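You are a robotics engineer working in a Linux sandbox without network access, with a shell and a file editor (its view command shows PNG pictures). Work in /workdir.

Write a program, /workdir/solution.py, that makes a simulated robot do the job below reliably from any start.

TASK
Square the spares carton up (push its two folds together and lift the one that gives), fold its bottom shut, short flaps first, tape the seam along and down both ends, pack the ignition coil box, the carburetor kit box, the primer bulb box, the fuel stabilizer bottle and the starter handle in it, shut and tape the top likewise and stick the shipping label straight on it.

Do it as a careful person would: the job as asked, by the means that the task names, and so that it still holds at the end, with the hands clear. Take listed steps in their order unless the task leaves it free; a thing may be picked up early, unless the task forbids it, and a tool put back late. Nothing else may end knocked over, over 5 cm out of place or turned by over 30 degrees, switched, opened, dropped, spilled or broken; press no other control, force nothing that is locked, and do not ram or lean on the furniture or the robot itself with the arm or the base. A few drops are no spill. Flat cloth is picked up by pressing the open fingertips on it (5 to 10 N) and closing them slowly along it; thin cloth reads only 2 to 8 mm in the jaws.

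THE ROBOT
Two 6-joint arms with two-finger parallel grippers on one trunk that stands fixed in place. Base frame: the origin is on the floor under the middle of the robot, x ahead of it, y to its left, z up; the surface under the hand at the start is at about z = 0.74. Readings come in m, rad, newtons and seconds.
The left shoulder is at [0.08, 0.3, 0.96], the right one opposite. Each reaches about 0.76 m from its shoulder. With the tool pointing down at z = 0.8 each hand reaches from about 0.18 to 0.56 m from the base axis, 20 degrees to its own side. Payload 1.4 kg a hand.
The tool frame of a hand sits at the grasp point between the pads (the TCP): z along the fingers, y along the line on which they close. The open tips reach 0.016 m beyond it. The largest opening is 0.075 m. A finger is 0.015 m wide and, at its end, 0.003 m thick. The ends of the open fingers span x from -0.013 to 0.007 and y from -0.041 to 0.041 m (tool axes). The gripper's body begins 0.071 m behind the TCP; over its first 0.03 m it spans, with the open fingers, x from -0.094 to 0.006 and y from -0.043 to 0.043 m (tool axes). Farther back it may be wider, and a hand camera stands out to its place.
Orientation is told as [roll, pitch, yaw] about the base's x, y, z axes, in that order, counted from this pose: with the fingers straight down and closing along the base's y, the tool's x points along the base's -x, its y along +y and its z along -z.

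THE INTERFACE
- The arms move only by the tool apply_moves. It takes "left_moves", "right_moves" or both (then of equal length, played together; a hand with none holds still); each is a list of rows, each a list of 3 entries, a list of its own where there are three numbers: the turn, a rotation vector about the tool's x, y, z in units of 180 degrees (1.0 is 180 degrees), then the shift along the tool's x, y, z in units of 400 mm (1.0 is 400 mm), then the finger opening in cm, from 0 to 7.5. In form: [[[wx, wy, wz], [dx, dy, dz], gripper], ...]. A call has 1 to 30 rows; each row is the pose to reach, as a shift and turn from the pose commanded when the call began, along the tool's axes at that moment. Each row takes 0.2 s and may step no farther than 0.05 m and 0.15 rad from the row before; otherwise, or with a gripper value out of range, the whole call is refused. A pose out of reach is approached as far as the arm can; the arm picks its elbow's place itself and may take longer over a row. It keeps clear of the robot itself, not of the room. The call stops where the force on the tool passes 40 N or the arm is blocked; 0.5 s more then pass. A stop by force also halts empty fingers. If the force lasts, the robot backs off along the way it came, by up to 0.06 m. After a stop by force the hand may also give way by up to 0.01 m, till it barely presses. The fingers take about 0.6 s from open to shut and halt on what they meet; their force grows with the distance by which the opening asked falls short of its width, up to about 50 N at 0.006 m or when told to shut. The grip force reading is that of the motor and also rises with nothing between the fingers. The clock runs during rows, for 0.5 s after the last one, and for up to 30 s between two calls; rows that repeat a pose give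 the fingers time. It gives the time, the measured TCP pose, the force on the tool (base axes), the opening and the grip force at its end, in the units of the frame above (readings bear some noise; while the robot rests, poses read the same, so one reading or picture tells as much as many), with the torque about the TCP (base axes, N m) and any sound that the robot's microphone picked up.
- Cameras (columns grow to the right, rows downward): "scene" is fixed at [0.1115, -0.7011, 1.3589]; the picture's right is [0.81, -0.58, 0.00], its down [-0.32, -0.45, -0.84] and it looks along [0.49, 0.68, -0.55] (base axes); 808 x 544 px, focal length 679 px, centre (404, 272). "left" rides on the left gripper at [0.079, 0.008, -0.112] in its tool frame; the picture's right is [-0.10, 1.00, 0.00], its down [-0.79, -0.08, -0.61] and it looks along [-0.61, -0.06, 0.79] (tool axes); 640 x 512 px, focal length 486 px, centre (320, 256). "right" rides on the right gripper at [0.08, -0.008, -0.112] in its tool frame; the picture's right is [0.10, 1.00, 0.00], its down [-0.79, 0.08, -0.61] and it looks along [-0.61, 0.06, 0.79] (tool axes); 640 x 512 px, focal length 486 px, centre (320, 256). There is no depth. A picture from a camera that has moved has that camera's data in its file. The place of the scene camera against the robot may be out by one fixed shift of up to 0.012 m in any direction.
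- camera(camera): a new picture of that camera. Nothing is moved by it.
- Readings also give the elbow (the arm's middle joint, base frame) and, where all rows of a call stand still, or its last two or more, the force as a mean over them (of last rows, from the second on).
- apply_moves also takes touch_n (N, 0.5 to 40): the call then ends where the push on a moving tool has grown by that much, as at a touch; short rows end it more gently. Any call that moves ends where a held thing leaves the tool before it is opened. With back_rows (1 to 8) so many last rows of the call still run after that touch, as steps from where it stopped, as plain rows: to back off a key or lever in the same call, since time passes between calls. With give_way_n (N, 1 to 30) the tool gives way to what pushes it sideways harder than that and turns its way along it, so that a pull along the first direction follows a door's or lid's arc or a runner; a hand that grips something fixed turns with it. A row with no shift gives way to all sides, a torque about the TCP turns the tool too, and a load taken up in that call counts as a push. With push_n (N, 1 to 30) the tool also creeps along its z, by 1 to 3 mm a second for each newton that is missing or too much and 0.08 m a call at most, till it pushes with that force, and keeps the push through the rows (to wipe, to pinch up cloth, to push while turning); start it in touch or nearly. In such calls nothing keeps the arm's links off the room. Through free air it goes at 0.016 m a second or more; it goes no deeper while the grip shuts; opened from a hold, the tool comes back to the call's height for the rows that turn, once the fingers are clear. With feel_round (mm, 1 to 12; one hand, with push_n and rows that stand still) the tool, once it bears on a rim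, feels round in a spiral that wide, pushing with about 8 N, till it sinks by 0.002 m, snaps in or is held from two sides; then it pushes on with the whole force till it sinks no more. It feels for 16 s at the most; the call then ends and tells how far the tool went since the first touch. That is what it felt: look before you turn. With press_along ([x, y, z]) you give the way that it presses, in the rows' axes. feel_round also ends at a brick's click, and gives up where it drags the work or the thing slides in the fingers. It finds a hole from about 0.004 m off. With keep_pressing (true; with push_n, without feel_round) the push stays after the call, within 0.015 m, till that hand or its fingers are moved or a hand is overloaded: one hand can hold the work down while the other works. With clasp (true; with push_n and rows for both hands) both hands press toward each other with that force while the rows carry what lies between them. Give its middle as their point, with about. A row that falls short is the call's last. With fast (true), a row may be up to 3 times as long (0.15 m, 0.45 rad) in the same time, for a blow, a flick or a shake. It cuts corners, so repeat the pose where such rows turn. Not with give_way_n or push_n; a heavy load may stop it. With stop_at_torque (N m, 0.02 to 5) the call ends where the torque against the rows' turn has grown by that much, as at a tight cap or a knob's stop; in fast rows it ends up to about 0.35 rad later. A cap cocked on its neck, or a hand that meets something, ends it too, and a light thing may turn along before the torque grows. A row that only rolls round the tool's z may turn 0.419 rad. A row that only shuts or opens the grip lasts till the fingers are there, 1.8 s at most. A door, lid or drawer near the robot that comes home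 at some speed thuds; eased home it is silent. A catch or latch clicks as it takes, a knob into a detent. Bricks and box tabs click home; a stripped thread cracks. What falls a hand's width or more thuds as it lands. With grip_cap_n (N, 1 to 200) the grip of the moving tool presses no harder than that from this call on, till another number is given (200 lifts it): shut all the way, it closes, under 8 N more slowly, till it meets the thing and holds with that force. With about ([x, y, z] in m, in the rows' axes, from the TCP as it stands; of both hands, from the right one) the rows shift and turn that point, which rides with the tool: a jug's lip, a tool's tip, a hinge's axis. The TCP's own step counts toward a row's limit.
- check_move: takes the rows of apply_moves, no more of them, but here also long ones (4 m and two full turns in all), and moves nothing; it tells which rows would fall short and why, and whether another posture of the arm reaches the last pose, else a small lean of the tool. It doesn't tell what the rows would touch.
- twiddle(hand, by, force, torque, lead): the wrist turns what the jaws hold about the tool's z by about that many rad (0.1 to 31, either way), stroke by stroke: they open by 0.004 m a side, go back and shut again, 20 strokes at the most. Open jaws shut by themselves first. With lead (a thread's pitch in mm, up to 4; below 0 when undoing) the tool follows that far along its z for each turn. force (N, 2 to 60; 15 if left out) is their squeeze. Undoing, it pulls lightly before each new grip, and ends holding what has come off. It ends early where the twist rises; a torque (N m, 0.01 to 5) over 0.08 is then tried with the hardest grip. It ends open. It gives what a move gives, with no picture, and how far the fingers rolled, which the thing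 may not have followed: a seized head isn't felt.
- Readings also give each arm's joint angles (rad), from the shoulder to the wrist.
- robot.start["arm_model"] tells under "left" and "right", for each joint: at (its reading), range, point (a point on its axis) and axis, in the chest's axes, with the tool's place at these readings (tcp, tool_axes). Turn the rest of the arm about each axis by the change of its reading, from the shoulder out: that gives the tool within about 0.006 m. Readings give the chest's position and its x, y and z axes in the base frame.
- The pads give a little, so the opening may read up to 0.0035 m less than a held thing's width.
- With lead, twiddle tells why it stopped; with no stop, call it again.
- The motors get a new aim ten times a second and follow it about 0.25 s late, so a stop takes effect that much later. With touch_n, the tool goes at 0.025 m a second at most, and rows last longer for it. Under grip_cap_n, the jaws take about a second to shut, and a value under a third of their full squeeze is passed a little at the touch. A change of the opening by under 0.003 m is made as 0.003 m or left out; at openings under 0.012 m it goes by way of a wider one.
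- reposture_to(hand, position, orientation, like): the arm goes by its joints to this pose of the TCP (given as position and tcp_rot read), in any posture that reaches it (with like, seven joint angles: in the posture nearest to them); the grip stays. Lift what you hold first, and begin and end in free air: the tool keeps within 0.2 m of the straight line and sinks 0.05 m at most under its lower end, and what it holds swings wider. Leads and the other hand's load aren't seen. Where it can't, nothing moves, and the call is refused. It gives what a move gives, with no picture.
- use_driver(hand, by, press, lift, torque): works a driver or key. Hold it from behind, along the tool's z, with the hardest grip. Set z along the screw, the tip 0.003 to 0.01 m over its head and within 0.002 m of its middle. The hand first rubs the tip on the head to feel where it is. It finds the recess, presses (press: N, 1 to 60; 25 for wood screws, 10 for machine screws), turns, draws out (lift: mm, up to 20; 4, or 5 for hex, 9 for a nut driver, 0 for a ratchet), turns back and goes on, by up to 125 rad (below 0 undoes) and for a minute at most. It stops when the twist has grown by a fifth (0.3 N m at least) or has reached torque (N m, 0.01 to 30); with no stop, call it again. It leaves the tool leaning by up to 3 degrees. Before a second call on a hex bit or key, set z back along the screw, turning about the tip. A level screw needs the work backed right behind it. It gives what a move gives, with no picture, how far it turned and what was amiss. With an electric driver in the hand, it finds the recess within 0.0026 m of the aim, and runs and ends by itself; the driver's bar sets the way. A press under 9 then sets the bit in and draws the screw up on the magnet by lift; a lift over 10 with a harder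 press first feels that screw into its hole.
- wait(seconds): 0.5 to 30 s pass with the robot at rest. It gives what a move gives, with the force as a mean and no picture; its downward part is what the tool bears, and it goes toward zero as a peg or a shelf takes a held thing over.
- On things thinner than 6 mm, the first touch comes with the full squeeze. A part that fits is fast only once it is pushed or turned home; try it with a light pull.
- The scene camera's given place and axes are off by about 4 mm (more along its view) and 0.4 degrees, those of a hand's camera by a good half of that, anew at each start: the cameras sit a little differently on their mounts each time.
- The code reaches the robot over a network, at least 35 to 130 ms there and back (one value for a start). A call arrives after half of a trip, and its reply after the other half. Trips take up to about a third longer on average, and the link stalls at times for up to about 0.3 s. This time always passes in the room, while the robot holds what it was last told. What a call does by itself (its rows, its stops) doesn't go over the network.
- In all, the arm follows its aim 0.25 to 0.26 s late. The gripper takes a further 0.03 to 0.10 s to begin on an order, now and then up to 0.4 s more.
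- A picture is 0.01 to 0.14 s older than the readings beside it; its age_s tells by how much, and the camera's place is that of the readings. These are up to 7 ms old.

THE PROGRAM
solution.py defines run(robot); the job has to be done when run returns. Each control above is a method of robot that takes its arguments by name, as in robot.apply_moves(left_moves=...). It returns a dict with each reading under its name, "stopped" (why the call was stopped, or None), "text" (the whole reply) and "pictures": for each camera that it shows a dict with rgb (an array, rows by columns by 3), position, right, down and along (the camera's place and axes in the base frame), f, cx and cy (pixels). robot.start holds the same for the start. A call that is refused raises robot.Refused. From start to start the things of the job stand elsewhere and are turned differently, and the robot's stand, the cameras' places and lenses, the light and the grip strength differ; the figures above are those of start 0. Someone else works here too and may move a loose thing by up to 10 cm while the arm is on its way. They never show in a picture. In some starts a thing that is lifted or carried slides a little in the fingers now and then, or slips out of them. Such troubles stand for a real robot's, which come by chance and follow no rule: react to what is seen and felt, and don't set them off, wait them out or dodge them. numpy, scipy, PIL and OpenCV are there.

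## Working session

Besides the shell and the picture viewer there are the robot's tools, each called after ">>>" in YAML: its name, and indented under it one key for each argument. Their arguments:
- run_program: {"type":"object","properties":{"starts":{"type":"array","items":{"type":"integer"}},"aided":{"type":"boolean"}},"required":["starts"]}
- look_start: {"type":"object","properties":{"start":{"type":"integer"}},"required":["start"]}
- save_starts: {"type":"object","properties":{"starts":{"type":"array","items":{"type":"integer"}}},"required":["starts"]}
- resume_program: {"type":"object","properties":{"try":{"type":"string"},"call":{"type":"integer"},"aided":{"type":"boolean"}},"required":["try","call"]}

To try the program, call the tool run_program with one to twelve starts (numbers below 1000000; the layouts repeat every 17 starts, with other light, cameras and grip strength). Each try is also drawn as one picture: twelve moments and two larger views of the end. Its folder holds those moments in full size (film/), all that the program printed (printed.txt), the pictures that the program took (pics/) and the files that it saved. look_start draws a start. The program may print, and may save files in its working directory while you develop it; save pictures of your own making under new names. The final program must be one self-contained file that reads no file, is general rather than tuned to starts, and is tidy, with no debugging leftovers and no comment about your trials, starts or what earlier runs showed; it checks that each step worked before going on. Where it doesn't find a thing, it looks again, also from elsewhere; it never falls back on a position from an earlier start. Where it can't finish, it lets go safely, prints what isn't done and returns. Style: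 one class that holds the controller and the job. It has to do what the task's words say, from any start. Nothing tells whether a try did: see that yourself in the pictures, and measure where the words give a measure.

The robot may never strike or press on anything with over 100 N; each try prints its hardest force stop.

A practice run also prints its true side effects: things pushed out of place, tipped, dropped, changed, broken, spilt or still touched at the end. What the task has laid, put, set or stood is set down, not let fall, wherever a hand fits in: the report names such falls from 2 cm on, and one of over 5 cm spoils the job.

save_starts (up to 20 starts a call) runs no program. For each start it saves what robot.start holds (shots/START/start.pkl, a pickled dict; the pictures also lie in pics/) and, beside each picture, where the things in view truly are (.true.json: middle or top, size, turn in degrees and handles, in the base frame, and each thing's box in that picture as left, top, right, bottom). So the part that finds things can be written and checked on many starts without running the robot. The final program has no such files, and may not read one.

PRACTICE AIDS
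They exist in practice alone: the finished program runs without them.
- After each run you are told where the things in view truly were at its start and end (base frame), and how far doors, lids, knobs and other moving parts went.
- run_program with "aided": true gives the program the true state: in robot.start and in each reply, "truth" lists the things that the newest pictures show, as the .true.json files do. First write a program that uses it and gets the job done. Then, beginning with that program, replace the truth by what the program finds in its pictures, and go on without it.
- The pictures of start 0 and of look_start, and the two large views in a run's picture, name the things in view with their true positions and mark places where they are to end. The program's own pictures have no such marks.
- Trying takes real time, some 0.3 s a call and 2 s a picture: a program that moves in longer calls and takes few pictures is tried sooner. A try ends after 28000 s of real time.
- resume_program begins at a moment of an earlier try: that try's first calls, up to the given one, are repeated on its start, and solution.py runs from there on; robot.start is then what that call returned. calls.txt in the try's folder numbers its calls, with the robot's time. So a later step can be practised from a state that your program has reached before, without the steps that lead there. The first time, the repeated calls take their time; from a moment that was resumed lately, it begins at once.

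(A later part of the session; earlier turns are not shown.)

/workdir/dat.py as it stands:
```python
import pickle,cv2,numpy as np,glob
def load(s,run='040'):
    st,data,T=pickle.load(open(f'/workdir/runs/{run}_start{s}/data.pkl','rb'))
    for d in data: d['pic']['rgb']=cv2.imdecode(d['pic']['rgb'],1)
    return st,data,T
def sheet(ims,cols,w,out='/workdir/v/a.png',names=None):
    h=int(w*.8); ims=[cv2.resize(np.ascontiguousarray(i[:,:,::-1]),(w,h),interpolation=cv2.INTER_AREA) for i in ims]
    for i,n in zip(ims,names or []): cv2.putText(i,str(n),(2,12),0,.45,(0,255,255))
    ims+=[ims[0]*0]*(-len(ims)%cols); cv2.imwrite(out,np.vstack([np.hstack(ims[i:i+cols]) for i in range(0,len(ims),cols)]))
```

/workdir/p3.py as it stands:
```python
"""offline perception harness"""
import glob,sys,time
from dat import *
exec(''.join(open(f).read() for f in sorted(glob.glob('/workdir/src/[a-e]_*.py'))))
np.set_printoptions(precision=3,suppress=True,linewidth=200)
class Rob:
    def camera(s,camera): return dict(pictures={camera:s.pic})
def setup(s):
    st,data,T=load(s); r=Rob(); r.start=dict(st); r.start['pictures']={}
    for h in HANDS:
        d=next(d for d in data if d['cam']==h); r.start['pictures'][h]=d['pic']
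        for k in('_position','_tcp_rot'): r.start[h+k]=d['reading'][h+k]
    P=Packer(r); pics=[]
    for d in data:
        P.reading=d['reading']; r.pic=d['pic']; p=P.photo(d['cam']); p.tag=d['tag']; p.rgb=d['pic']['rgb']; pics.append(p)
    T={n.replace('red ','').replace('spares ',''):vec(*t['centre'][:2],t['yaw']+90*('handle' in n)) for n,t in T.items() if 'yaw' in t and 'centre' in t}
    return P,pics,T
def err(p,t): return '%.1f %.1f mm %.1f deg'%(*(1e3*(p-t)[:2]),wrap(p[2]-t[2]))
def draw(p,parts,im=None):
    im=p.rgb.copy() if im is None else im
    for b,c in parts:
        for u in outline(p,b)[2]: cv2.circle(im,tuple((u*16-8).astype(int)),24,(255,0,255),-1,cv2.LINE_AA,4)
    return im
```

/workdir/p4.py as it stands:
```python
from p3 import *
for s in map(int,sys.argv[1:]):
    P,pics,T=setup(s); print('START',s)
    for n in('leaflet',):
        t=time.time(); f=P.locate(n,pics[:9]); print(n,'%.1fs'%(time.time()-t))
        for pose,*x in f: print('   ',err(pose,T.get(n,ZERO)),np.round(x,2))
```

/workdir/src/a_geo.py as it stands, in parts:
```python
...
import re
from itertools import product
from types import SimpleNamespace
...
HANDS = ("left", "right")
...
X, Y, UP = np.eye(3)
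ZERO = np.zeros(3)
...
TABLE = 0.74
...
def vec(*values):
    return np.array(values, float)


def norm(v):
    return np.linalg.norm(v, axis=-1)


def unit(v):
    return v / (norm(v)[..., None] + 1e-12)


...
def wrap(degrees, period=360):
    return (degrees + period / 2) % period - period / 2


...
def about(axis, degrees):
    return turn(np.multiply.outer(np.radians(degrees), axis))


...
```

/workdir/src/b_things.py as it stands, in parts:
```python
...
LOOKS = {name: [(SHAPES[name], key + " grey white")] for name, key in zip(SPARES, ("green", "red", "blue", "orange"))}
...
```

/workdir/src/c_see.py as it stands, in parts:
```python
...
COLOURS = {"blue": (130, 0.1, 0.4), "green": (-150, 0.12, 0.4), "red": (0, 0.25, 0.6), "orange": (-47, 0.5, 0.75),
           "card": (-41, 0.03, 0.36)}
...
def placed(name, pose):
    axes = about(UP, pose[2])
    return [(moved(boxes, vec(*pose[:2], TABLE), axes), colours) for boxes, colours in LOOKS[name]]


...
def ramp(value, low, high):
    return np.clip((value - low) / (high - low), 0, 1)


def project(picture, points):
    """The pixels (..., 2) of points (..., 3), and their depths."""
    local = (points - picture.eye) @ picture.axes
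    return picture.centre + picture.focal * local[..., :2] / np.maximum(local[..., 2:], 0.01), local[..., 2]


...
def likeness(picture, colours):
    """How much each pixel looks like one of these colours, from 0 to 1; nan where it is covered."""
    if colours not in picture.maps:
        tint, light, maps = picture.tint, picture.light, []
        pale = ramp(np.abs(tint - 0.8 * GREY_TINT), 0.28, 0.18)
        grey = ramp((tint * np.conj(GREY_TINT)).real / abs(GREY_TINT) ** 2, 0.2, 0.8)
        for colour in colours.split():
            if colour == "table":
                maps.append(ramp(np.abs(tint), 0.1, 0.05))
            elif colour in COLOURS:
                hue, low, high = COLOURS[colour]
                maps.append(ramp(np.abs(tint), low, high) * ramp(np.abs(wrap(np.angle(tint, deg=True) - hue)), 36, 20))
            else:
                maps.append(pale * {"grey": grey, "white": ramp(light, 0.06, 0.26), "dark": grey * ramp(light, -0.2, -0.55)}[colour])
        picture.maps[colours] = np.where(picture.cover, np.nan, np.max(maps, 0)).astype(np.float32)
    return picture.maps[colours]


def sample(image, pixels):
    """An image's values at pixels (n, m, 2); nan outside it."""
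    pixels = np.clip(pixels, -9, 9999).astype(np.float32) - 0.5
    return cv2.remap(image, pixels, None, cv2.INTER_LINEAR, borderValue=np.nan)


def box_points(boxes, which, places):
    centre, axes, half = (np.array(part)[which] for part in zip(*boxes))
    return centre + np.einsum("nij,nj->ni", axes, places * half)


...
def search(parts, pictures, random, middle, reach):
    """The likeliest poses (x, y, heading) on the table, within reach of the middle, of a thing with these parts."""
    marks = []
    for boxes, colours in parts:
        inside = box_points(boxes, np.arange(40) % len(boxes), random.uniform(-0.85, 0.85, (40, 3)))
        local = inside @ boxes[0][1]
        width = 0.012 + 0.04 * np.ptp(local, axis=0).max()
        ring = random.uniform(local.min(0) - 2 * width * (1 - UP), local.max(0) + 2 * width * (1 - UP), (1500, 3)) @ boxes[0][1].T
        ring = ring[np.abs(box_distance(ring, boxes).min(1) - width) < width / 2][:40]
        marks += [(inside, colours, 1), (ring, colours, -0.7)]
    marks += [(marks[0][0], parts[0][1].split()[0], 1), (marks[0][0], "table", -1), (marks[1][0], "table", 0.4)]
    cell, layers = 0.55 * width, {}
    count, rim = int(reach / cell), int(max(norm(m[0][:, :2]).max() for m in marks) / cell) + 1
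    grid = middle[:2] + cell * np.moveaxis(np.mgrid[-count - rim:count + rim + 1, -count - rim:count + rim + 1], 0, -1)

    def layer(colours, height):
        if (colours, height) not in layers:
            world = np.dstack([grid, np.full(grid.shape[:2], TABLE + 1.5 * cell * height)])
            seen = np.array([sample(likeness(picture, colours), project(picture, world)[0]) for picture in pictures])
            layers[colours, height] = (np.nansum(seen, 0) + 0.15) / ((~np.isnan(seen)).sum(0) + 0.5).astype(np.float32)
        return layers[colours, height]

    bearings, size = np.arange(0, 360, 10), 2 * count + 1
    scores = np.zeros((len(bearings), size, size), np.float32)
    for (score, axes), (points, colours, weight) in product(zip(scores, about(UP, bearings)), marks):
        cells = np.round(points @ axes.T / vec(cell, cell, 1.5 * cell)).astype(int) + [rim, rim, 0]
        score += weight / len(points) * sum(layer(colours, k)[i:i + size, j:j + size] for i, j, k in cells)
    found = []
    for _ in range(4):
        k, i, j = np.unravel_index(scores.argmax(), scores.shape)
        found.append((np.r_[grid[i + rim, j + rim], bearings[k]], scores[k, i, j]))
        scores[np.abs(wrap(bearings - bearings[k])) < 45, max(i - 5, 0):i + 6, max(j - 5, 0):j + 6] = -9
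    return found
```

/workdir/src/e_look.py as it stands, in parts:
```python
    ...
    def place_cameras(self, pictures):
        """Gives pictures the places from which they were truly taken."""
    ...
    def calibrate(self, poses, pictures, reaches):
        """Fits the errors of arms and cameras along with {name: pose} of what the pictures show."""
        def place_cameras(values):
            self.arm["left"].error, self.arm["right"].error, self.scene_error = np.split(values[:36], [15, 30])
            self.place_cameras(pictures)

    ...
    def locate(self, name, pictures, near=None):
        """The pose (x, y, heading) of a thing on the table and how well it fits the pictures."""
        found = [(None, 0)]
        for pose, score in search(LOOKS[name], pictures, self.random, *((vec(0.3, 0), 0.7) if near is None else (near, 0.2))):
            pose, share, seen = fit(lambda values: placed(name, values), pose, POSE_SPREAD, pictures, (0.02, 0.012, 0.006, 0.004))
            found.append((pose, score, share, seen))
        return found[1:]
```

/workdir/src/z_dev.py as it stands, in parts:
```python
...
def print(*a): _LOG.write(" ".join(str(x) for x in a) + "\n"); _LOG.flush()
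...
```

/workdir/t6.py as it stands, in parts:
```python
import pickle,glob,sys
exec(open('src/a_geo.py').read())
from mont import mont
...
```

```bash
cd /workdir && cat > p5.py <<'E'
from p3 import *
ims=[]
for s in (0,5,9,15):
    P,pics,T=setup(s); f=P.locate('leaflet',pics[:9]); t=T.get('leaflet',vec(.75,0,-90))
    for i in (0,2,3,6,7):
        p=pics[i]; g=lambda c:np.nan_to_num(likeness(p,c),nan=.25)
        ims.append(draw(p,placed('leaflet',f[0][0]),(255*np.stack([g('white card'),g('table')*.6,g('white')],-1)).astype('u1')//2+p.rgb//2))
    r=np.random.default_rng(0); b=placed('leaflet',t)[0][0]; pts=box_points(b,np.zeros(200,int),r.uniform(-.85,.85,(200,3)))
    for c in('white','white card','table'):
        seen=np.array([sample(likeness(p,c),project(p,pts[None])[0])[0] for p in pics[:9]]); print(s,c,np.nanmean(seen,1).round(2),(~np.isnan(seen)).sum(1))
sheet(ims,5,340)
E
python3 p5.py 2>/dev/null
```

```text
0 white [0.53  nan  nan 0.41 0.67  nan  nan 0.28  nan] [134   0   0  60   6   0   0  30   0]
0 white card [0.75  nan  nan 0.71 0.96  nan  nan 0.32  nan] [134   0   0  60   6   0   0  30   0]
0 table [0.    nan  nan 0.06 0.    nan  nan 0.23  nan] [134   0   0  60   6   0   0  30   0]
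5 white [0.45  nan  nan 0.53 1.    nan  nan 0.65 0.17] [200   0   0  29   5   0   0  69  12]
5 white card [0.66  nan  nan 0.71 1.    nan  nan 0.83 0.43] [200   0   0  29   5   0   0  69  12]
5 table [0.08  nan  nan 0.01 0.    nan  nan 0.07 0.51] [200   0   0  29   5   0   0  69  12]
9 white [0.12  nan  nan 0.6  0.    nan  nan 0.32 0.  ] [200   0   0  44   5   0   0  54   3]
9 white card [0.19  nan  nan 0.79 0.    nan  nan 0.58 0.  ] [200   0   0  44   5   0   0  54   3]
9 table [0.67  nan  nan 0.09 1.    nan  nan 0.17 1.  ] [200   0   0  44   5   0   0  54   3]
15 white [0.21  nan  nan  nan  nan 0.2  0.44 1.    nan] [200   0   0   0   0  19 121   6   0]
15 white card [0.45  nan  nan  nan  nan 0.55 0.75 1.    nan] [200   0   0   0   0  19 121   6   0]
15 table [0.01  nan  nan  nan  nan 0.   0.04 0.    nan] [200   0   0   0   0  19 121   6   0]
```

View /workdir/v/a.png

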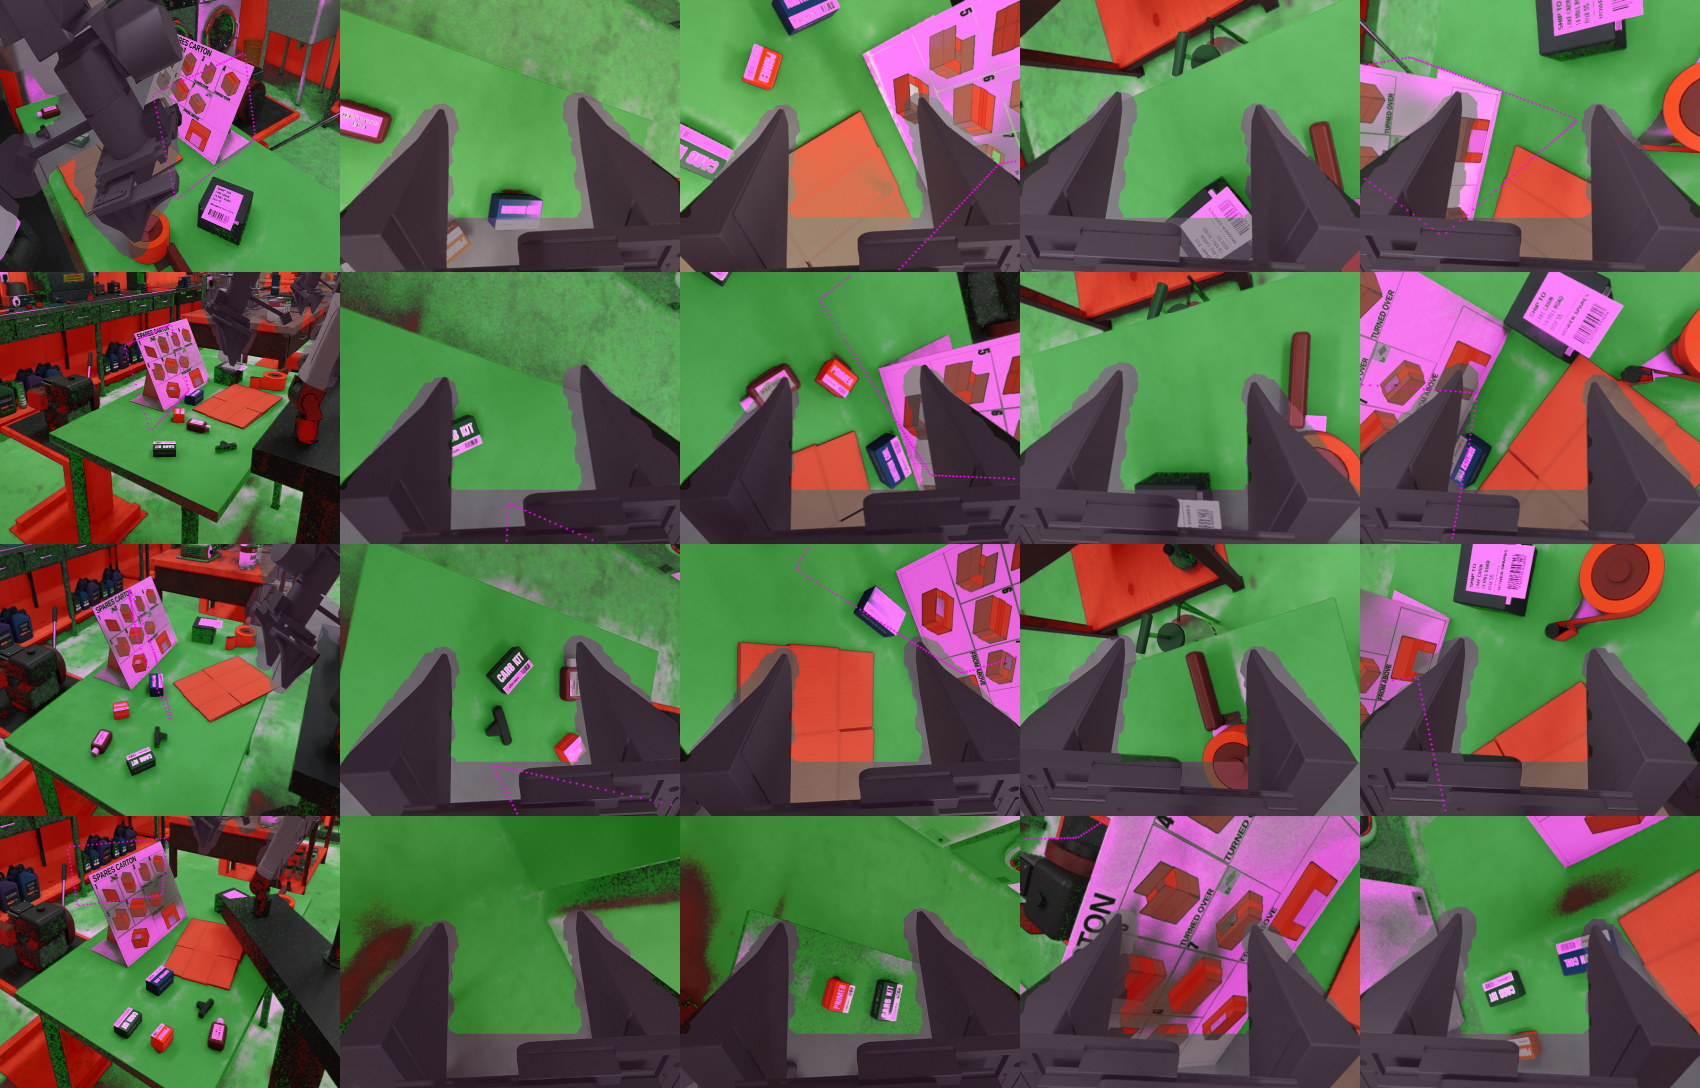

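```bash
cd /workdir && python3 - <<'E'
s=open('src/c_see.py').read()
a=s.index("        marks += [(inside, colours, 1)")
b=s.index("    found = []\n    for _ in range(4)")
s=s[:a]+'''        marks += [(inside, colours, 1), (ring, colours, -0.5)]
    marks.append((marks[0][0], parts[0][1].split()[0], 1))
    cell = 0.55 * width
    count, rim = int(reach / cell), int(max(norm(points[:, :2]).max() for points, _, _ in marks) / cell) + 1
    grid = middle[:2] + cell * np.moveaxis(np.mgrid[-count - rim:count + rim + 1, -count - rim:count + rim + 1], 0, -1)

    @cache
    def layer(colours, height):
        world = np.dstack([grid, np.full(grid.shape[:2], TABLE + 1.5 * cell * height)])
        seen = np.array([sample(likeness(picture, colours), project(picture, world)[0]) for picture in pictures])
        return np.nan_to_num(seen - 0.3)[..., None] * unit(np.array([picture.eye - world for picture in pictures], np.float32))

    @cache
    def evidence(colours, height, facing):
        """The sum over the pictures, each counted by how squarely it looks at a face that is turned so."""
        return (layer(colours, height) @ np.float32(facing)).sum(0)

    bearings, size = np.arange(0, 360, 10), 2 * count + 1
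    scores = np.zeros((len(bearings), size, size), np.float32)
    for (score, axes), (points, colours, weight) in product(zip(scores, about(UP, bearings)), marks):
        cells = np.round(points @ axes.T / vec(cell, cell, 1.5 * cell)).astype(int) + [rim, rim, 0]
        facing = tuple((axes @ parts[0][0][0][1][:, 2]).round(3))
        score += weight / len(points) * sum(evidence(colours, k, facing)[i:i + size, j:j + size] for i, j, k in cells)
'''+s[b:]
s=s.replace('''            if colour == "table":
                maps.append(ramp(np.abs(tint), 0.1, 0.05))
            elif colour in COLOURS:''','''            if colour in COLOURS:''')
s=s.replace('''        seen = np.array([sample(likeness(picture, colours), project(picture, world)[0]) for picture in pictures])
        return np.nan_to_num(seen - 0.3)[..., None] * unit(np.array([picture.eye - world for picture in pictures], np.float32))
''','''        return np.nan_to_num(np.array([sample(likeness(picture, colours), project(picture, world)[0]) for picture in pictures]) - 0.3)
''')
s=s.replace('''        return (layer(colours, height) @ np.float32(facing)).sum(0)
''','''        return (layer(colours, height) * np.maximum(views @ np.float32(facing), 0)).sum(0)
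''')
s=s.replace('''
    @cache
    def layer(''','''    views = unit(np.float32([p.eye - np.dstack([grid, np.full(grid.shape[:2], TABLE + inside[:, 2].mean())]) for p in pictures]))

    @cache
    def layer(''')
open('src/c_see.py','w').write(s)
s=open('src/a_geo.py').read()
s=s.replace("from itertools","from functools import cache\nfrom itertools")
open('src/a_geo.py','w').write(s)
E
python3 -c "
from p3 import *
print(LOOKS['carton'][0][0][0][1].round(2),LOOKS['leaflet'][0][0][0][1].round(2))"; python3 p4.py 0 1 5 9 13 15
```

```text
[[ 1.  0.  0.]
 [ 0.  1. -0.]
 [ 0.  0.  1.]] [[ 1.    0.    0.  ]
 [ 0.    0.34 -0.94]
 [ 0.    0.94  0.34]]
START 0
leaflet 0.6s
    45.8 -23.1 mm 14.5 deg [  0.9    0.11 140.  ]
    -73.7 -104.1 mm 73.1 deg [  0.85   0.07 185.  ]
    103.0 45.6 mm 12.9 deg [  0.81   0.18 101.  ]
    -36.4 -34.4 mm 6.1 deg [  0.78   0.14 235.  ]
START 1
leaflet 0.5s
    -111.6 113.6 mm -29.1 deg [  0.84   0.04 212.  ]
    -194.6 140.7 mm -86.0 deg [  0.81   0.22 202.  ]
    -7.0 32.4 mm 1.0 deg [  0.74   0.28 216.  ]
    -107.0 123.7 mm -93.7 deg [  0.73   0.24 185.  ]
START 5
leaflet 0.5s
    3.5 31.5 mm -2.4 deg [  0.86   0.18 245.  ]
    -118.6 49.4 mm -63.2 deg [  0.83   0.12 177.  ]
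    40.0 -39.6 mm -7.5 deg [  0.77   0.16 147.  ]
    185.7 -122.9 mm -47.9 deg [  0.7    0.09 139.  ]
START 9
leaflet 0.5s
    786.2 160.5 mm -171.2 deg [  0.85   0.11 179.  ]
    893.2 93.6 mm -101.3 deg [  0.77   0.11 118.  ]
    855.4 177.1 mm -116.6 deg [  0.74   0.11 117.  ]
    754.9 187.3 mm -75.2 deg [  0.67   0.08 163.  ]
START 13
leaflet 0.5s
    54.1 66.4 mm 6.1 deg [  1.17   0.12 121.  ]
    -95.8 35.2 mm 49.2 deg [  1.15   0.08 226.  ]
    -85.8 -62.7 mm 66.8 deg [  1.13   0.07 191.  ]
    7.6 141.9 mm 48.9 deg [  1.1    0.11 170.  ]
START 15
leaflet 0.5s
    -60.0 334.7 mm -33.3 deg [  0.47   0.09 266.  ]
    -19.7 -115.1 mm -34.9 deg [  0.46   0.13 227.  ]
    5.7 69.1 mm -87.6 deg [  0.43   0.08 271.  ]
    102.0 88.9 mm 3.0 deg [  0.42   0.18 281.  ]
```

```bash
cd /workdir && python3 - <<'E'
s=open('src/c_see.py').read()
a=s.index("    views = unit(np.float32(")
b=s.index("    bearings, size =")
s=s[:a]+'''
    @cache
    def layer(colours, height):
        world = np.dstack([grid, np.full(grid.shape[:2], TABLE + 1.5 * cell * height)])
        total = np.zeros(world.shape, np.float32)
        for picture in pictures:
            view, seen = picture.eye - world, np.nan_to_num(sample(likeness(picture, colours), project(picture, world)[0]) - 0.4)
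            total += view * (seen * norm(picture.eye - vec(*middle[:2], TABLE)) ** 2 / norm(view) ** 3)[..., None]
        return total

    @cache
    def evidence(colours, height, facing):
        """The sum over the pictures, each counted by how large it shows a face that is turned so."""
        return layer(colours, height) @ np.float32(facing)

'''+s[b:]
s=s.replace("layer(colours, height) @ np.float32(facing)\n","layer(colours, height) @ np.float32(facing)\n")
open('src/c_see.py','w').write(s)
s=open('src/e_look.py').read()
s=s.replace("(0.02, 0.012, 0.006, 0.004))","(0.03,0.02, 0.012, 0.006, 0.004))")
s=s.replace("            pose, share, seen = fit","            print(pose)\n            pose, share, seen = fit")
open('src/e_look.py','w').write(s)
E
sed -i "s/print(n,'%.1fs'/print(n,T.get(n),'%.1fs'/" p4.py; python3 p4.py 0 1 5 9 13 15
```

```text
START 0
[  0.569  -0.369 110.   ]
[  0.484  -0.454 100.   ]
[ 0.683 -0.085 10.   ]
[  0.711   0.099 290.   ]
leaflet [  0.759   0.055 -86.   ] 0.5s
    -203.2 -424.7 mm -175.4 deg [  0.9    0.07 282.  ]
    -293.9 -530.6 mm 176.6 deg [  0.86   0.06 270.  ]
    -56.1 -122.7 mm 96.0 deg [  0.85   0.12 232.  ]
    -50.2 43.1 mm 6.0 deg [  0.85   0.13 194.  ]
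START 1
[ 0.045  0.695 30.   ]
[ 0.527  0.638 70.   ]
[-0.04   0.695 20.   ]
[-0.097  0.581 40.   ]
leaflet [  0.75   -0.069 -90.   ] 0.4s
    -681.5 743.6 mm 117.8 deg [  1.2    0.03 191.  ]
    -211.3 686.1 mm 157.4 deg [  1.16   0.03 205.  ]
    -791.4 766.6 mm 111.6 deg [  1.16   0.02 126.  ]
    -834.2 626.4 mm 119.2 deg [  1.04   0.01 136.  ]
START 5
[ 0.343  0.652 60.   ]
[ 0.073  0.695 40.   ]
[ 0.201  0.609 40.   ]
[ 0.498  0.595 80.   ]
leaflet [  0.737  -0.039 -90.   ] 0.4s
    -395.5 684.9 mm 139.8 deg [  1.37   0.03 303.  ]
    -658.7 726.1 mm 124.3 deg [  1.33   0.03 185.  ]
    -552.4 574.2 mm 129.0 deg [  1.3    0.04 295.  ]
    -209.9 622.9 mm 167.2 deg [  1.25   0.06 221.  ]
START 9
[ 0.527  0.595 70.   ]
[ 0.385  0.496 20.   ]
[ 0.626  0.68  80.   ]
[ 0.498  0.468 60.   ]
leaflet None 0.4s
    511.7 604.5 mm 58.5 deg [  1.09   0.07 292.  ]
    398.5 465.5 mm 42.6 deg [  1.04   0.07 309.  ]
    664.1 674.9 mm 65.7 deg [  0.99   0.07 141.  ]
    486.6 443.7 mm 61.6 deg [  0.93   0.02 319.  ]
START 13
[ -0.054  -0.666 200.   ]
[  0.286  -0.298 180.   ]
[  0.697   0.014 280.   ]
[ -0.097  -0.581 180.   ]
leaflet [  0.767  -0.033 -86.   ] 0.4s
    -823.1 -632.5 mm -72.7 deg [  1.29   0.01 157.  ]
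    -482.6 -263.7 mm -109.9 deg [  1.18   0.12 222.  ]
    -28.0 10.1 mm -1.4 deg [  1.18   0.46 227.  ]
    -863.9 -548.1 mm -94.0 deg [  1.14   0.   160.  ]
START 15
[  0.498  -0.581 290.   ]
[  0.399  -0.567 180.   ]
[  0.513  -0.454 260.   ]
[  0.555  -0.524 200.   ]
leaflet [   0.486   -0.49  -137.   ] 0.4s
    28.4 -105.8 mm 74.4 deg [  1.61   0.09 209.  ]
    -72.8 -74.1 mm -40.0 deg [  1.38   0.13 276.  ]
    23.4 27.6 mm 36.6 deg [  1.34   0.09 275.  ]
    70.4 -23.0 mm -22.4 deg [  1.06   0.07 236.  ]
```

```bash
cd /workdir && python3 - <<'E'
s=open('src/c_see.py').read()
a=s.index("        total = np.zeros(world.shape, np.float32)")
b=s.index("    bearings, size =")
s=s[:a]+'''        seen = np.nan_to_num(np.array([sample(likeness(picture, colours), project(picture, world)[0]) for picture in pictures]) - 0.4)
        views = np.float32([(picture.eye - world) / (picture.eye[2] - TABLE) for picture in pictures])
        return views, seen / np.maximum(norm(views), 0.5) ** 3

    @cache
    def evidence(colours, height, facing):
        """The sum over the pictures, each counted by how large it shows a face that is turned so."""
        views, seen = layer(colours, height)
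        return (np.abs(views @ np.float32(facing)) * seen).sum(0)

'''+s[b:]
s=s.replace("np.arange(40) % len(boxes), random.uniform(-0.85, 0.85, (40, 3))","np.arange(120) % len(boxes), random.uniform(-0.95, 0.95, (120, 3))")
open('src/c_see.py','w').write(s)
E
python3 p4.py 0 1 5 9 13 15
```

```text
START 0
[  0.696   0.046 280.   ]
[  0.788   0.061 280.   ]
[  0.757   0.183 330.   ]
[  0.605   0.015 300.   ]
leaflet [  0.759   0.055 -86.   ] 0.8s
    -42.4 0.3 mm 5.9 deg [  0.36   0.27 227.  ]
    12.3 0.1 mm 2.9 deg [  0.33   0.39 153.  ]
    -9.9 124.0 mm 59.5 deg [  0.29   0.06 171.  ]
    -163.4 -28.8 mm 26.0 deg [  0.25   0.14 213.  ]
START 1
[  0.757  -0.046 270.   ]
[  0.666  -0.03  260.   ]
[  0.483  -0.03  270.   ]
[  0.696   0.061 310.   ]
leaflet [  0.75   -0.069 -90.   ] 0.7s
    -6.6 8.5 mm 1.0 deg [  0.34   0.34 203.  ]
    -88.3 28.0 mm -14.1 deg [  0.34   0.08 284.  ]
    -283.3 45.6 mm 1.4 deg [  0.3    0.25 254.  ]
    -57.9 128.9 mm 38.8 deg [  0.29   0.12 252.  ]
START 5
[  0.757  -0.046 270.   ]
[  0.712   0.046 300.   ]
[  0.681  -0.213 220.   ]
[  0.849  -0.091 240.   ]
leaflet [  0.737  -0.039 -90.   ] 0.7s
    15.1 -3.7 mm 2.0 deg [  0.45   0.25 216.  ]
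    -29.7 88.5 mm 24.8 deg [  0.33   0.13 282.  ]
    -33.6 -160.7 mm -42.2 deg [  0.3    0.13 163.  ]
    81.2 -40.0 mm -22.3 deg [  0.29   0.25 138.  ]
START 9
[  0.864   0.213 240.   ]
[  0.773   0.244 260.   ]
[  0.773   0.107 300.   ]
[  0.803   0.183 190.   ]
leaflet None 0.7s
    874.9 214.6 mm -117.3 deg [  0.28   0.14 121.  ]
    774.8 264.0 mm -98.4 deg [  0.28   0.08 171.  ]
    788.5 88.8 mm -64.1 deg [  0.28   0.11 164.  ]
    825.3 168.7 mm -172.8 deg [  0.24   0.16 170.  ]
START 13
[  0.727  -0.015 280.   ]
[  0.727   0.076 310.   ]
[  0.635   0.    270.   ]
[  0.727  -0.122 350.   ]
leaflet [  0.767  -0.033 -86.   ] 0.7s
    -28.0 10.3 mm -1.4 deg [  0.47   0.45 227.  ]
    -33.5 92.3 mm 32.2 deg [  0.39   0.12 196.  ]
    -150.6 26.0 mm -5.7 deg [  0.33   0.08 290.  ]
    -45.0 -86.7 mm 80.9 deg [  0.28   0.12 204.  ]
START 15
[  0.513  -0.488 260.   ]
[  0.452  -0.579 190.   ]
[  0.498  -0.595 270.   ]
[  0.605  -0.503 210.   ]
leaflet [   0.486   -0.49  -137.   ] 0.7s
    28.2 -7.5 mm 31.9 deg [  0.4    0.08 235.  ]
    -33.0 -76.3 mm -29.1 deg [  0.38   0.13 245.  ]
    21.6 -113.7 mm 48.0 deg [  0.33   0.12 170.  ]
    115.5 4.9 mm -10.2 deg [  0.23   0.11 227.  ]
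```

```bash
cd /workdir && sed -i '/print(pose)/d' src/e_look.py && cat > p4.py <<'E'
from p3 import *
for s in map(int,sys.argv[1:]):
    P,pics,T=setup(s); print('START',s); t=time.time()
    f=P.locate('carton',pics[:9]); pose=min(f,key=lambda x:abs(wrap(x[0][2]-T['carton'][2]))//30-x[1])[0]
    use=[p for p in pics if p.tag in('scene','survey','cal')]
    poses,share=P.calibrate({'carton':pose},use,(.04,.03,.02,.012,.008,.005,.004)); print('cal',len(use),err(poses['carton'],T['carton']),round(share,2),'%.1fs'%(time.time()-t))
    for h in HANDS: e=P.arm[h].error; print('  ',h,np.degrees(e[:6]).round(1),(1e3*e[6:12]).round(1),np.degrees(e[12:]).round(2))
    print('   scene',(1e3*P.scene_error[:3]).round(1),np.degrees(P.scene_error[3:]).round(2))
    P.place_cameras(pics)
    for n in LOOKS:
        if n=='carton': continue
        t=time.time(); f=P.locate(n,pics); f.sort(key=lambda x:-x[2]); print('  ',n[:8],'%.1fs'%(time.time()-t),' | '.join(err(pose,T.get(n,ZERO))+' '+str(np.round(x,2)) for pose,*x in f[:2]))
E
python3 p4.py 0 1 5 2>&1 | sed 's/  */ /g'
```

```text
START 0
cal 25 -5.9 2.5 mm 0.8 deg 0.95 2.9s
 left [-0.4 -2.1 1.3 1.9 -0.2 -0.7] [ 9.8 0.2 -3.2 -2.8 0.2 0.1] [-0.04 -0.1 -0.05]
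 right [-0.2 -1.6 0.5 -0.6 -1.4 3.6] [ 0.5 -2.1 -1.5 -5.6 -0.8 3.2] [ 0.01 -0.13 0.13]
 scene [-4.8 0.6 -1.1] [-0.1 -0.2 -0.02]
 carburet 1.6s -7.9 0.8 mm -0.1 deg [ 3.9 0.86 345. ] | -7.9 0.7 mm 179.9 deg [ 3.86 0.86 345. ]
 fuel sta 2.2s -7.1 -1.3 mm 0.6 deg [ 3.13 0.76 423. ] | -7.2 -1.3 mm 0.4 deg [ 5. 0.75 423. ]
 ignition 1.5s -8.6 0.4 mm -178.8 deg [ 1.76 0.89 234. ] | -8.6 0.4 mm 1.1 deg [ 2.42 0.89 234. ]
 primer b 1.5s -7.6 1.9 mm 0.0 deg [ 3.36 0.79 322. ] | -7.6 1.9 mm 179.9 deg [ 3.36 0.78 322. ]
 starter 0.7s -6.0 -3.1 mm 0.7 deg [ 2.66 0.71 153. ] | -4.5 -4.5 mm 139.7 deg [ 2.22 0.39 156. ]
 tape gun 2.5s -2.5 2.8 mm 1.0 deg [ 5.47 0.71 459. ] | -2.5 2.8 mm 1.0 deg [ 3.03 0.71 459. ]
 label fe 2.1s -1.9 3.7 mm -0.6 deg [ 1.77 0.58 427. ] | -48.3 -19.1 mm 178.7 deg [ 1.45 0.31 485. ]
 leaflet 2.3s -1.9 4.7 mm 0.9 deg [ 0.92 0.74 567. ] | -192.4 -7.6 mm -179.2 deg [ 0.61 0.66 715. ]
START 1
cal 25 -4.0 1.2 mm -0.2 deg 0.98 2.5s
 left [-0.5 -1.2 -0.3 0.5 -1.4 2.8] [ 1.7 0.9 -0.7 -0.1 -2. 0.1] [ 0. 0.06 -0.03]
 right [-0.7 -1.2 0.1 -1.7 -3.5 -0.9] [-2.7 -3.6 0. -2.8 1.4 2.6] [0.07 0.12 0. ]
 scene [ 0.3 0.9 -1.6] [-0.1 -0.07 -0.01]
 carburet 1.5s -2.4 0.3 mm 0.1 deg [ 2.4 0.94 323. ] | -2.4 0.4 mm 0.2 deg [ 3.39 0.93 323. ]
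 fuel sta 2.4s -4.1 -0.0 mm 0.5 deg [ 3.36 0.77 523. ] | -4.4 0.1 mm -0.7 deg [ 4.66 0.76 526. ]
 ignition 1.7s -6.7 -1.0 mm 179.3 deg [ 1.27 0.9 182. ] | -6.7 -1.0 mm -0.8 deg [ 1.74 0.89 183. ]
 primer b 1.7s -4.8 -2.6 mm 0.7 deg [ 1.11 0.79 113. ] | -4.8 -2.6 mm -179.4 deg [ 1.07 0.78 113. ]
 starter 0.7s -2.6 -0.3 mm 1.4 deg [ 2.31 0.51 191. ] | -7.5 23.7 mm 79.0 deg [ 1.52 0.41 181. ]
 tape gun 2.9s -2.0 -0.2 mm 0.4 deg [ 3.48 0.73 328. ] | 3.9 55.4 mm -3.3 deg [ 2.14 0.16 397. ]
 label fe 2.4s -5.6 1.2 mm -1.2 deg [ 1.17 0.55 371. ] | 114.9 411.1 mm -3.1 deg [ 1.54 0.16 923. ]
 leaflet 2.6s 0.8 0.4 mm -0.2 deg [ 1.37 0.75 743. ] | -189.8 6.2 mm 179.7 deg [ 0.8 0.6 1023. ]
START 5
cal 25 -11.2 -1.4 mm -0.4 deg 0.94 2.6s
 left [-0.4 -0.7 -0.4 3. -2.1 1.9] [ 5.5 0.3 -2.1 -1. -2.3 0.3] [-0.15 -0.05 -0.06]
 right [-0.2 0. -0.3 2.8 -1. -6.3] [ 5.4 -0.4 0.7 -0.5 1. 1.2] [ 0.23 0.27 -0.14]
 scene [-4.5 0.4 -2.4] [-0.13 0.23 0.04]
 carburet 1.4s -9.8 -3.4 mm 179.4 deg [ 1.08 0.87 94. ] | -9.8 -3.4 mm -0.5 deg [ 1. 0.86 94. ]
 fuel sta 1.9s -9.2 -3.7 mm -0.8 deg [ 6.09 0.72 551. ] | -9.2 -3.9 mm -0.0 deg [ 3.43 0.71 550. ]
 ignition 1.5s -12.0 -3.8 mm 179.5 deg [ 3.64 0.74 462. ] | -12.0 -3.8 mm -0.5 deg [ 4.06 0.74 462. ]
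 primer b 1.4s -11.1 -4.5 mm 2.9 deg [ 1.7 0.65 246. ] | -11.1 -4.6 mm -177.1 deg [ 1.63 0.64 246. ]
 starter 0.6s -8.7 -1.8 mm 0.4 deg [ 1.71 0.6 110. ] | -222.5 21.8 mm 135.8 deg [ 1.5 0.16 56. ]
 tape gun 2.4s -11.4 -4.3 mm -0.1 deg [ 2.32 0.7 525. ] | -11.4 -4.3 mm -0.1 deg [ 4.98 0.7 525. ]
 label fe 2.2s -11.8 -1.3 mm 1.2 deg [ 2.85 0.46 774. ] | -64.2 1.5 mm 179.4 deg [ 2.14 0.32 883. ]
 leaflet 2.3s -10.2 -1.2 mm -0.3 deg [ 1.01 0.58 655. ] | -201.3 1.0 mm 179.8 deg [ 0.59 0.54 832. ]
```

```bash
cd /workdir
python3 lay.py; cat src/g_job.py
```

```text
    # ------------------------------------------------------------ the carton

    def pair(self, options, stages_of):
        """The best of several ways to share a job between both hands: the way, and each hand's candidate."""
        found, worth = None, -np.inf
        for option in options:
            first, second = sorted(HANDS, key=lambda h: self.best(h, *stages_of(option, h))[1])
            stages, costs = stages_of(option, first)
            a, worth_a = self.best(first, stages, costs)
            if a is None or worth_a < worth:
                continue
            others = [self.balls(first, self.solve(first, p[a], R[a])[0], 0) for p, R, *_ in stages]
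            stages, costs = stages_of(option, second)
            b, worth_b = self.best(second, [(*stage, other) for stage, other in zip(stages, others)], costs)
            if b is not None and min(worth_a, worth_b) > worth:
                found, worth = (option, {first: a, second: b}), min(worth_a, worth_b)
        return found, worth

    def plan_carry(self, start, goal, height=0.0):
        """How both hands clasp the carton by two walls and take it to the goal: their ways and the plan's worth."""
        spin = rotvec_of(goal.axes @ start.axes.T)
        count = 2 + int(np.degrees(norm(spin)) / 8)
        cartons = [standing(start, origin=start.origin + (goal.origin - start.origin) * f, axes=turn(spin * f) @ start.axes)
                   for f in np.linspace(0, 1, count)]
        cartons = [start] + [altered(c, origin=c.origin + 0.014 * UP) for c in cartons] + [goal]
        boxes, grid = self.obstacles("carton"), list(product(range(0, 360, 6), (52, 58, 64, 70), (1, -1)))
        costs = np.array([abs(lean - 62) / 60 for _, lean, _ in grid])

        def poses(normal, carton, gap, rows=slice(None)):
            arounds = [(about(normal, a) @ UP, lean, flip) for a, lean, flip in grid[rows]]
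            R = carton.axes @ np.array([frame(u * sin(lean) - normal * cos(lean), flip * np.cross(normal, u))
                                        for u, lean, flip in arounds])
            spot = normal * (np.abs(normal) @ vec(LENGTH, WIDTH, 0) / 2 + CARD + gap) + height * start.axes[2, 2] * UP
            return touching(carton.origin + carton.axes @ spot, carton.axes @ normal, R), R

        def stages_of(normal, h):
            some = [(start, 0.025), (goal, 0.025)] + [(c, 0) for c in [start, goal] + cartons[1:-1:3] + cartons[-2:-1]]
            return [(*poses(normal * SIDE[h], c, gap), boxes, panels(c)) for c, gap in some], costs

        normals = [n for n in (X, -X, Y, -Y) if max(abs(c.axes[2] @ n) for c in (start, goal)) < 0.3
                   and (start.axes + goal.axes)[1] @ n > 0.3]
        found, worth = self.pair(normals, stages_of)
        if found is None:
            return None, worth
        normal, picks = found
        print('    clasp', normal, {h: grid[k] for h, k in picks.items()}, round(worth, 2))
        steps = [(start, 0.025, 0), (start, 0, 0)] + [(c, 0, 1) for c in cartons] + [(goal, 0, 0), (goal, 0.025, 0)]
        return {h: [(*(part[0] for part in poses(normal * SIDE[h], c, gap, slice(k, k + 1))), 0,
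                     -firm * SIDE[h] * c.axes @ normal) for c, gap, firm in steps] for h, k in picks.items()}, worth

    def carry(self, ways, goal, squeeze=7.0):
        ways = {h: [(p, R, grip, push * squeeze) for p, R, grip, push in way] for h, way in ways.items()}
        self.reach(ways)
        self.move({h: way[1:3] for h, way in ways.items()}, speed=0.05, hold=1)
        self.move({h: way[3:-3] for h, way in ways.items()}, speed=0.1)
        self.move({h: way[-3:] for h, way in ways.items()}, speed=0.05)
        self.carton = goal

    def stand(self, end, bearing):
        """Stands the carton at the work place with this end up and its length at this bearing."""
        for _ in range(8):
            carton = self.carton
            rise, now = (2 * end - 1) * carton.axes[2, 2], heading(carton.axes[:, 0])
            if rise > 0.9 and abs(wrap(bearing - now, 180)) < 8 and norm((carton.origin - self.place)[:2]) < 0.025:
                return
            tips = [tip for tip in (90, -90) if (2 * end - 1) * (carton.axes @ about(X, tip))[2, 2] > rise + 0.5]
            if tips:
                options = [(tip, b) for b in (min(bearing, 90), 90) for tip in tips] + [(0, 90)] * bool(abs(wrap(now - 90, 180)) > 8)
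            else:
                options = [(0, bearing)] + [(0, now + wrap(bearing - now, 180) / 2)] * bool(abs(wrap(bearing - now, 180)) > 20)
            plans = []
            for tip, b in dict.fromkeys(options):
                goal = standing(carton, origin=self.place, axes=about(UP, wrap(b - now, 180)) @ carton.axes @ about(X, tip))
                plans.append((*self.plan_carry(carton, goal), goal))
                print("   carry plan", tip, b, plans[-1][1])
                if plans[-1][1] > 0.35:
                    break
            ways, _, goal = max(plans, key=lambda plan: plan[1])
            if ways is None:
                raise RuntimeError("the carton can't be clasped")
            self.carry(ways, goal)
            self.see_carton()
        raise RuntimeError("the carton didn't come to stand as it should")

    # ------------------------------------------------------------ the flaps

    def plan_flap(self, h, carton, end, wall, stages, radius, side=1, aside=0.0, other=None, fence=()):
        """How a hand bears on a flap, from outside (side 1) or from inside (-1).

        A stage gives the flap's angle (None: at rest), the tips' gap from it and their distance from the hinge."""
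        turns, follow = np.concatenate([self.turns] * 2), np.repeat([0.0, 0.3], len(self.turns))
        rest, boxes = carton.flaps[end, wall], self.obstacles("carton") + list(fence)
        head_on = np.abs(turns[:, :, 2] @ walls(carton)[2][wall])

        def poses(rows, angle, gap=0.0, out=radius):
            angle = rest if angle is None else angle
            inner = max(angle, 0) if side > 0 else angle
            hinge, edge, face = flap_frame(carton, end, wall, inner)
            R = turn(np.outer(follow[rows], np.radians(inner) * np.cross(face, edge))) @ turns[rows]
            point = hinge + FLAP * flap_frame(carton, end, wall, angle)[1] - (FLAP - out) * edge
            return touching(point + side * (CARD / 2 + gap) * face + aside * walls(carton)[1][wall % 2], side * face, R), R, side * face

        def at(angle, gap=0.0, out=radius, force=0.0):
            p, R, face = poses(slice(k, k + 1), angle, gap, out)
            return p[0], R[0], 0, -face * force

        k, worth = self.best(h, [(*poses(slice(None), *stage)[:2], boxes,
                                  panels(bent(carton, end, [wall], rest if stage[0] is None else stage[0])), other) for stage in stages],
                             0.2 * (1 + side * turns[:, :, 2] @ flap_frame(carton, end, wall, side * 60)[2])
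                             + 8 * np.maximum(head_on - 0.45, 0) * (rest < 25))
        return SimpleNamespace(hand=h, end=end, wall=wall, side=side, radius=radius, at=at, worth=worth, fresh=abs(rest) < 15, angle=rest,
                               force=CREASE[wall % 2] / radius)

    def balls_at(self, h, p, R, grip=0, *_):
        return self.balls(h, self.solve(h, p, R)[0], grip)

    def plan_flaps(self, end, flaps, stages, radius, side=1, asides=(0,)):
        """Each hand's work on the flap of its side. The arms keep to their sides of the carton's middle."""
        middle, along, inward, _ = walls(self.carton)
        near, far = sorted(flaps, key=lambda i: -middle[i][1])
        fence = [(self.carton.origin, frame(UP, inward[near]), vec(0.001, 0.4 if flaps == SHORT else 0.15, 0.6))]
        plans = [max((self.plan_flap(h, self.carton, end, wall, stages, radius, side, aside, fence=fence)
                      for aside in asides), key=lambda work: work.worth) for h, wall in zip(HANDS, (near, far))]
        return self.choose([plans], "the flaps are out of reach")

    @staticmethod
    def choose(plans, trouble):
        """The plan whose worst part is the best."""
        plans = [plan for plan in plans if min(part.worth for part in plan) > -np.inf]
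        if not plans:
            raise RuntimeError(trouble)
        print("   plans", [[round(float(part.worth), 2) for part in plan] for plan in plans])
        return max(plans, key=lambda plan: min(part.worth for part in plan))

    def sweep(self, works, goal):
        """Pushes flaps on step by step, each time with the force that the last step took; tells whether they got there."""
        for step in range(12):
            ways, gains = {}, []
            for work in works:
                angles = work.angle + work.side * np.arange(-20, 50, 1.5)
                misses = np.array([p + R @ TIP for p, R, *_ in map(work.at, angles)]) - self.point(work.hand)
                now = angles[np.argmin(norm(misses))]
                felt = self.felt(work.hand) @ work.at(now, force=1)[3]
                print("   sweep", work.hand, round(now), "off %.3f" % norm(misses).min(), "f %.1f" % felt, self.felt(work.hand).round(1))
                left = work.side * (goal - now)
                if step == 2 and work.fresh and felt < 0.35 * work.force:
                    return False
                if left > 3:
                    force = np.clip(felt, 0.5 * work.force, 1.4 * work.force)
                    ways[work.hand] = [work.at(now + work.side * min(22, left + 3) * f / 3, force=force) for f in (1, 2, 3)]
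                    gains.append(work.side * (now - work.angle))
                work.angle = now
            if not ways or step > 1 and max(gains) < 2.5:
                break
            self.move(ways, speed=0.07)
            self.probe()
        return all(work.side * (goal - work.angle) < 12 for work in works)

    @staticmethod
    def release(work):
        """The way on which a hand lets its flap spring back."""
        return [work.at(work.angle * f) for f in np.linspace(0.95, 0.5, 5)] + [work.at(0.45 * work.angle, 0.015)]

    def let_spring(self, works, seconds):
        """Holds the flaps till their creases have set, and lets them go."""
        self.trace("bent")
        self.wait(seconds)
        self.move({work.hand: self.release(work) for work in works}, speed=0.06)
        for work in works:
            self.carton = bent(self.carton, work.end, [work.wall], 0.58 * work.angle)

    def splay(self):
        """Bends the short top flaps out, so that a hand fits into the carton."""
        stages = [(None, 0.012), (None, 0.012, FLAP + 0.02), (-18,), (-45,), (-80,)]
        works = self.plan_flaps(TOP, SHORT, stages, 0.056, -1, (0, 0.02, -0.02))
        self.reach({work.hand: [work.at(*stages[1])] for work in works})
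        self.move({work.hand: [work.at(*stages[0]), work.at(None)] for work in works}, speed=0.06)
        self.settle(*HANDS, within=0.003)
        self.sweep(works, -80)
        self.let_spring(works, 4)

    def fold(self, end, flaps):
        """Bends two opposite flaps in at once, so that each hand takes up the other's push."""
        works = self.plan_flaps(end, flaps, [(90,), (45,), (0,), (None, 0.004), (None, 0.02)], 0.055)
        self.reach({work.hand: [work.at(None, 0.02)] for work in works})
        self.move({work.hand: [work.at(None)] for work in works}, speed=0.05)
        self.settle(*HANDS, within=0.003)
        self.trace("start")
        if not self.sweep(works, 90):
            raise RuntimeError("flap")
        self.let_spring(works, 4 if flaps == LONG else 0.5)

    def crease(self, end, angle):
        """Bends both short flaps on into the carton, so far that they spring back only till they lie level."""
        works = self.plan_flaps(end, SHORT, [(angle,), (90,), (None,), (None, 0.02)], 0.05, asides=(0, 0.02, -0.02))
        self.reach({work.hand: [work.at(None, 0.02)] for work in works})
        self.move({work.hand: [work.at(None)] for work in works}, speed=0.06)
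        self.sweep(works, 90)
        self.sweep(works, angle)
        self.let_spring(works, 10)
```

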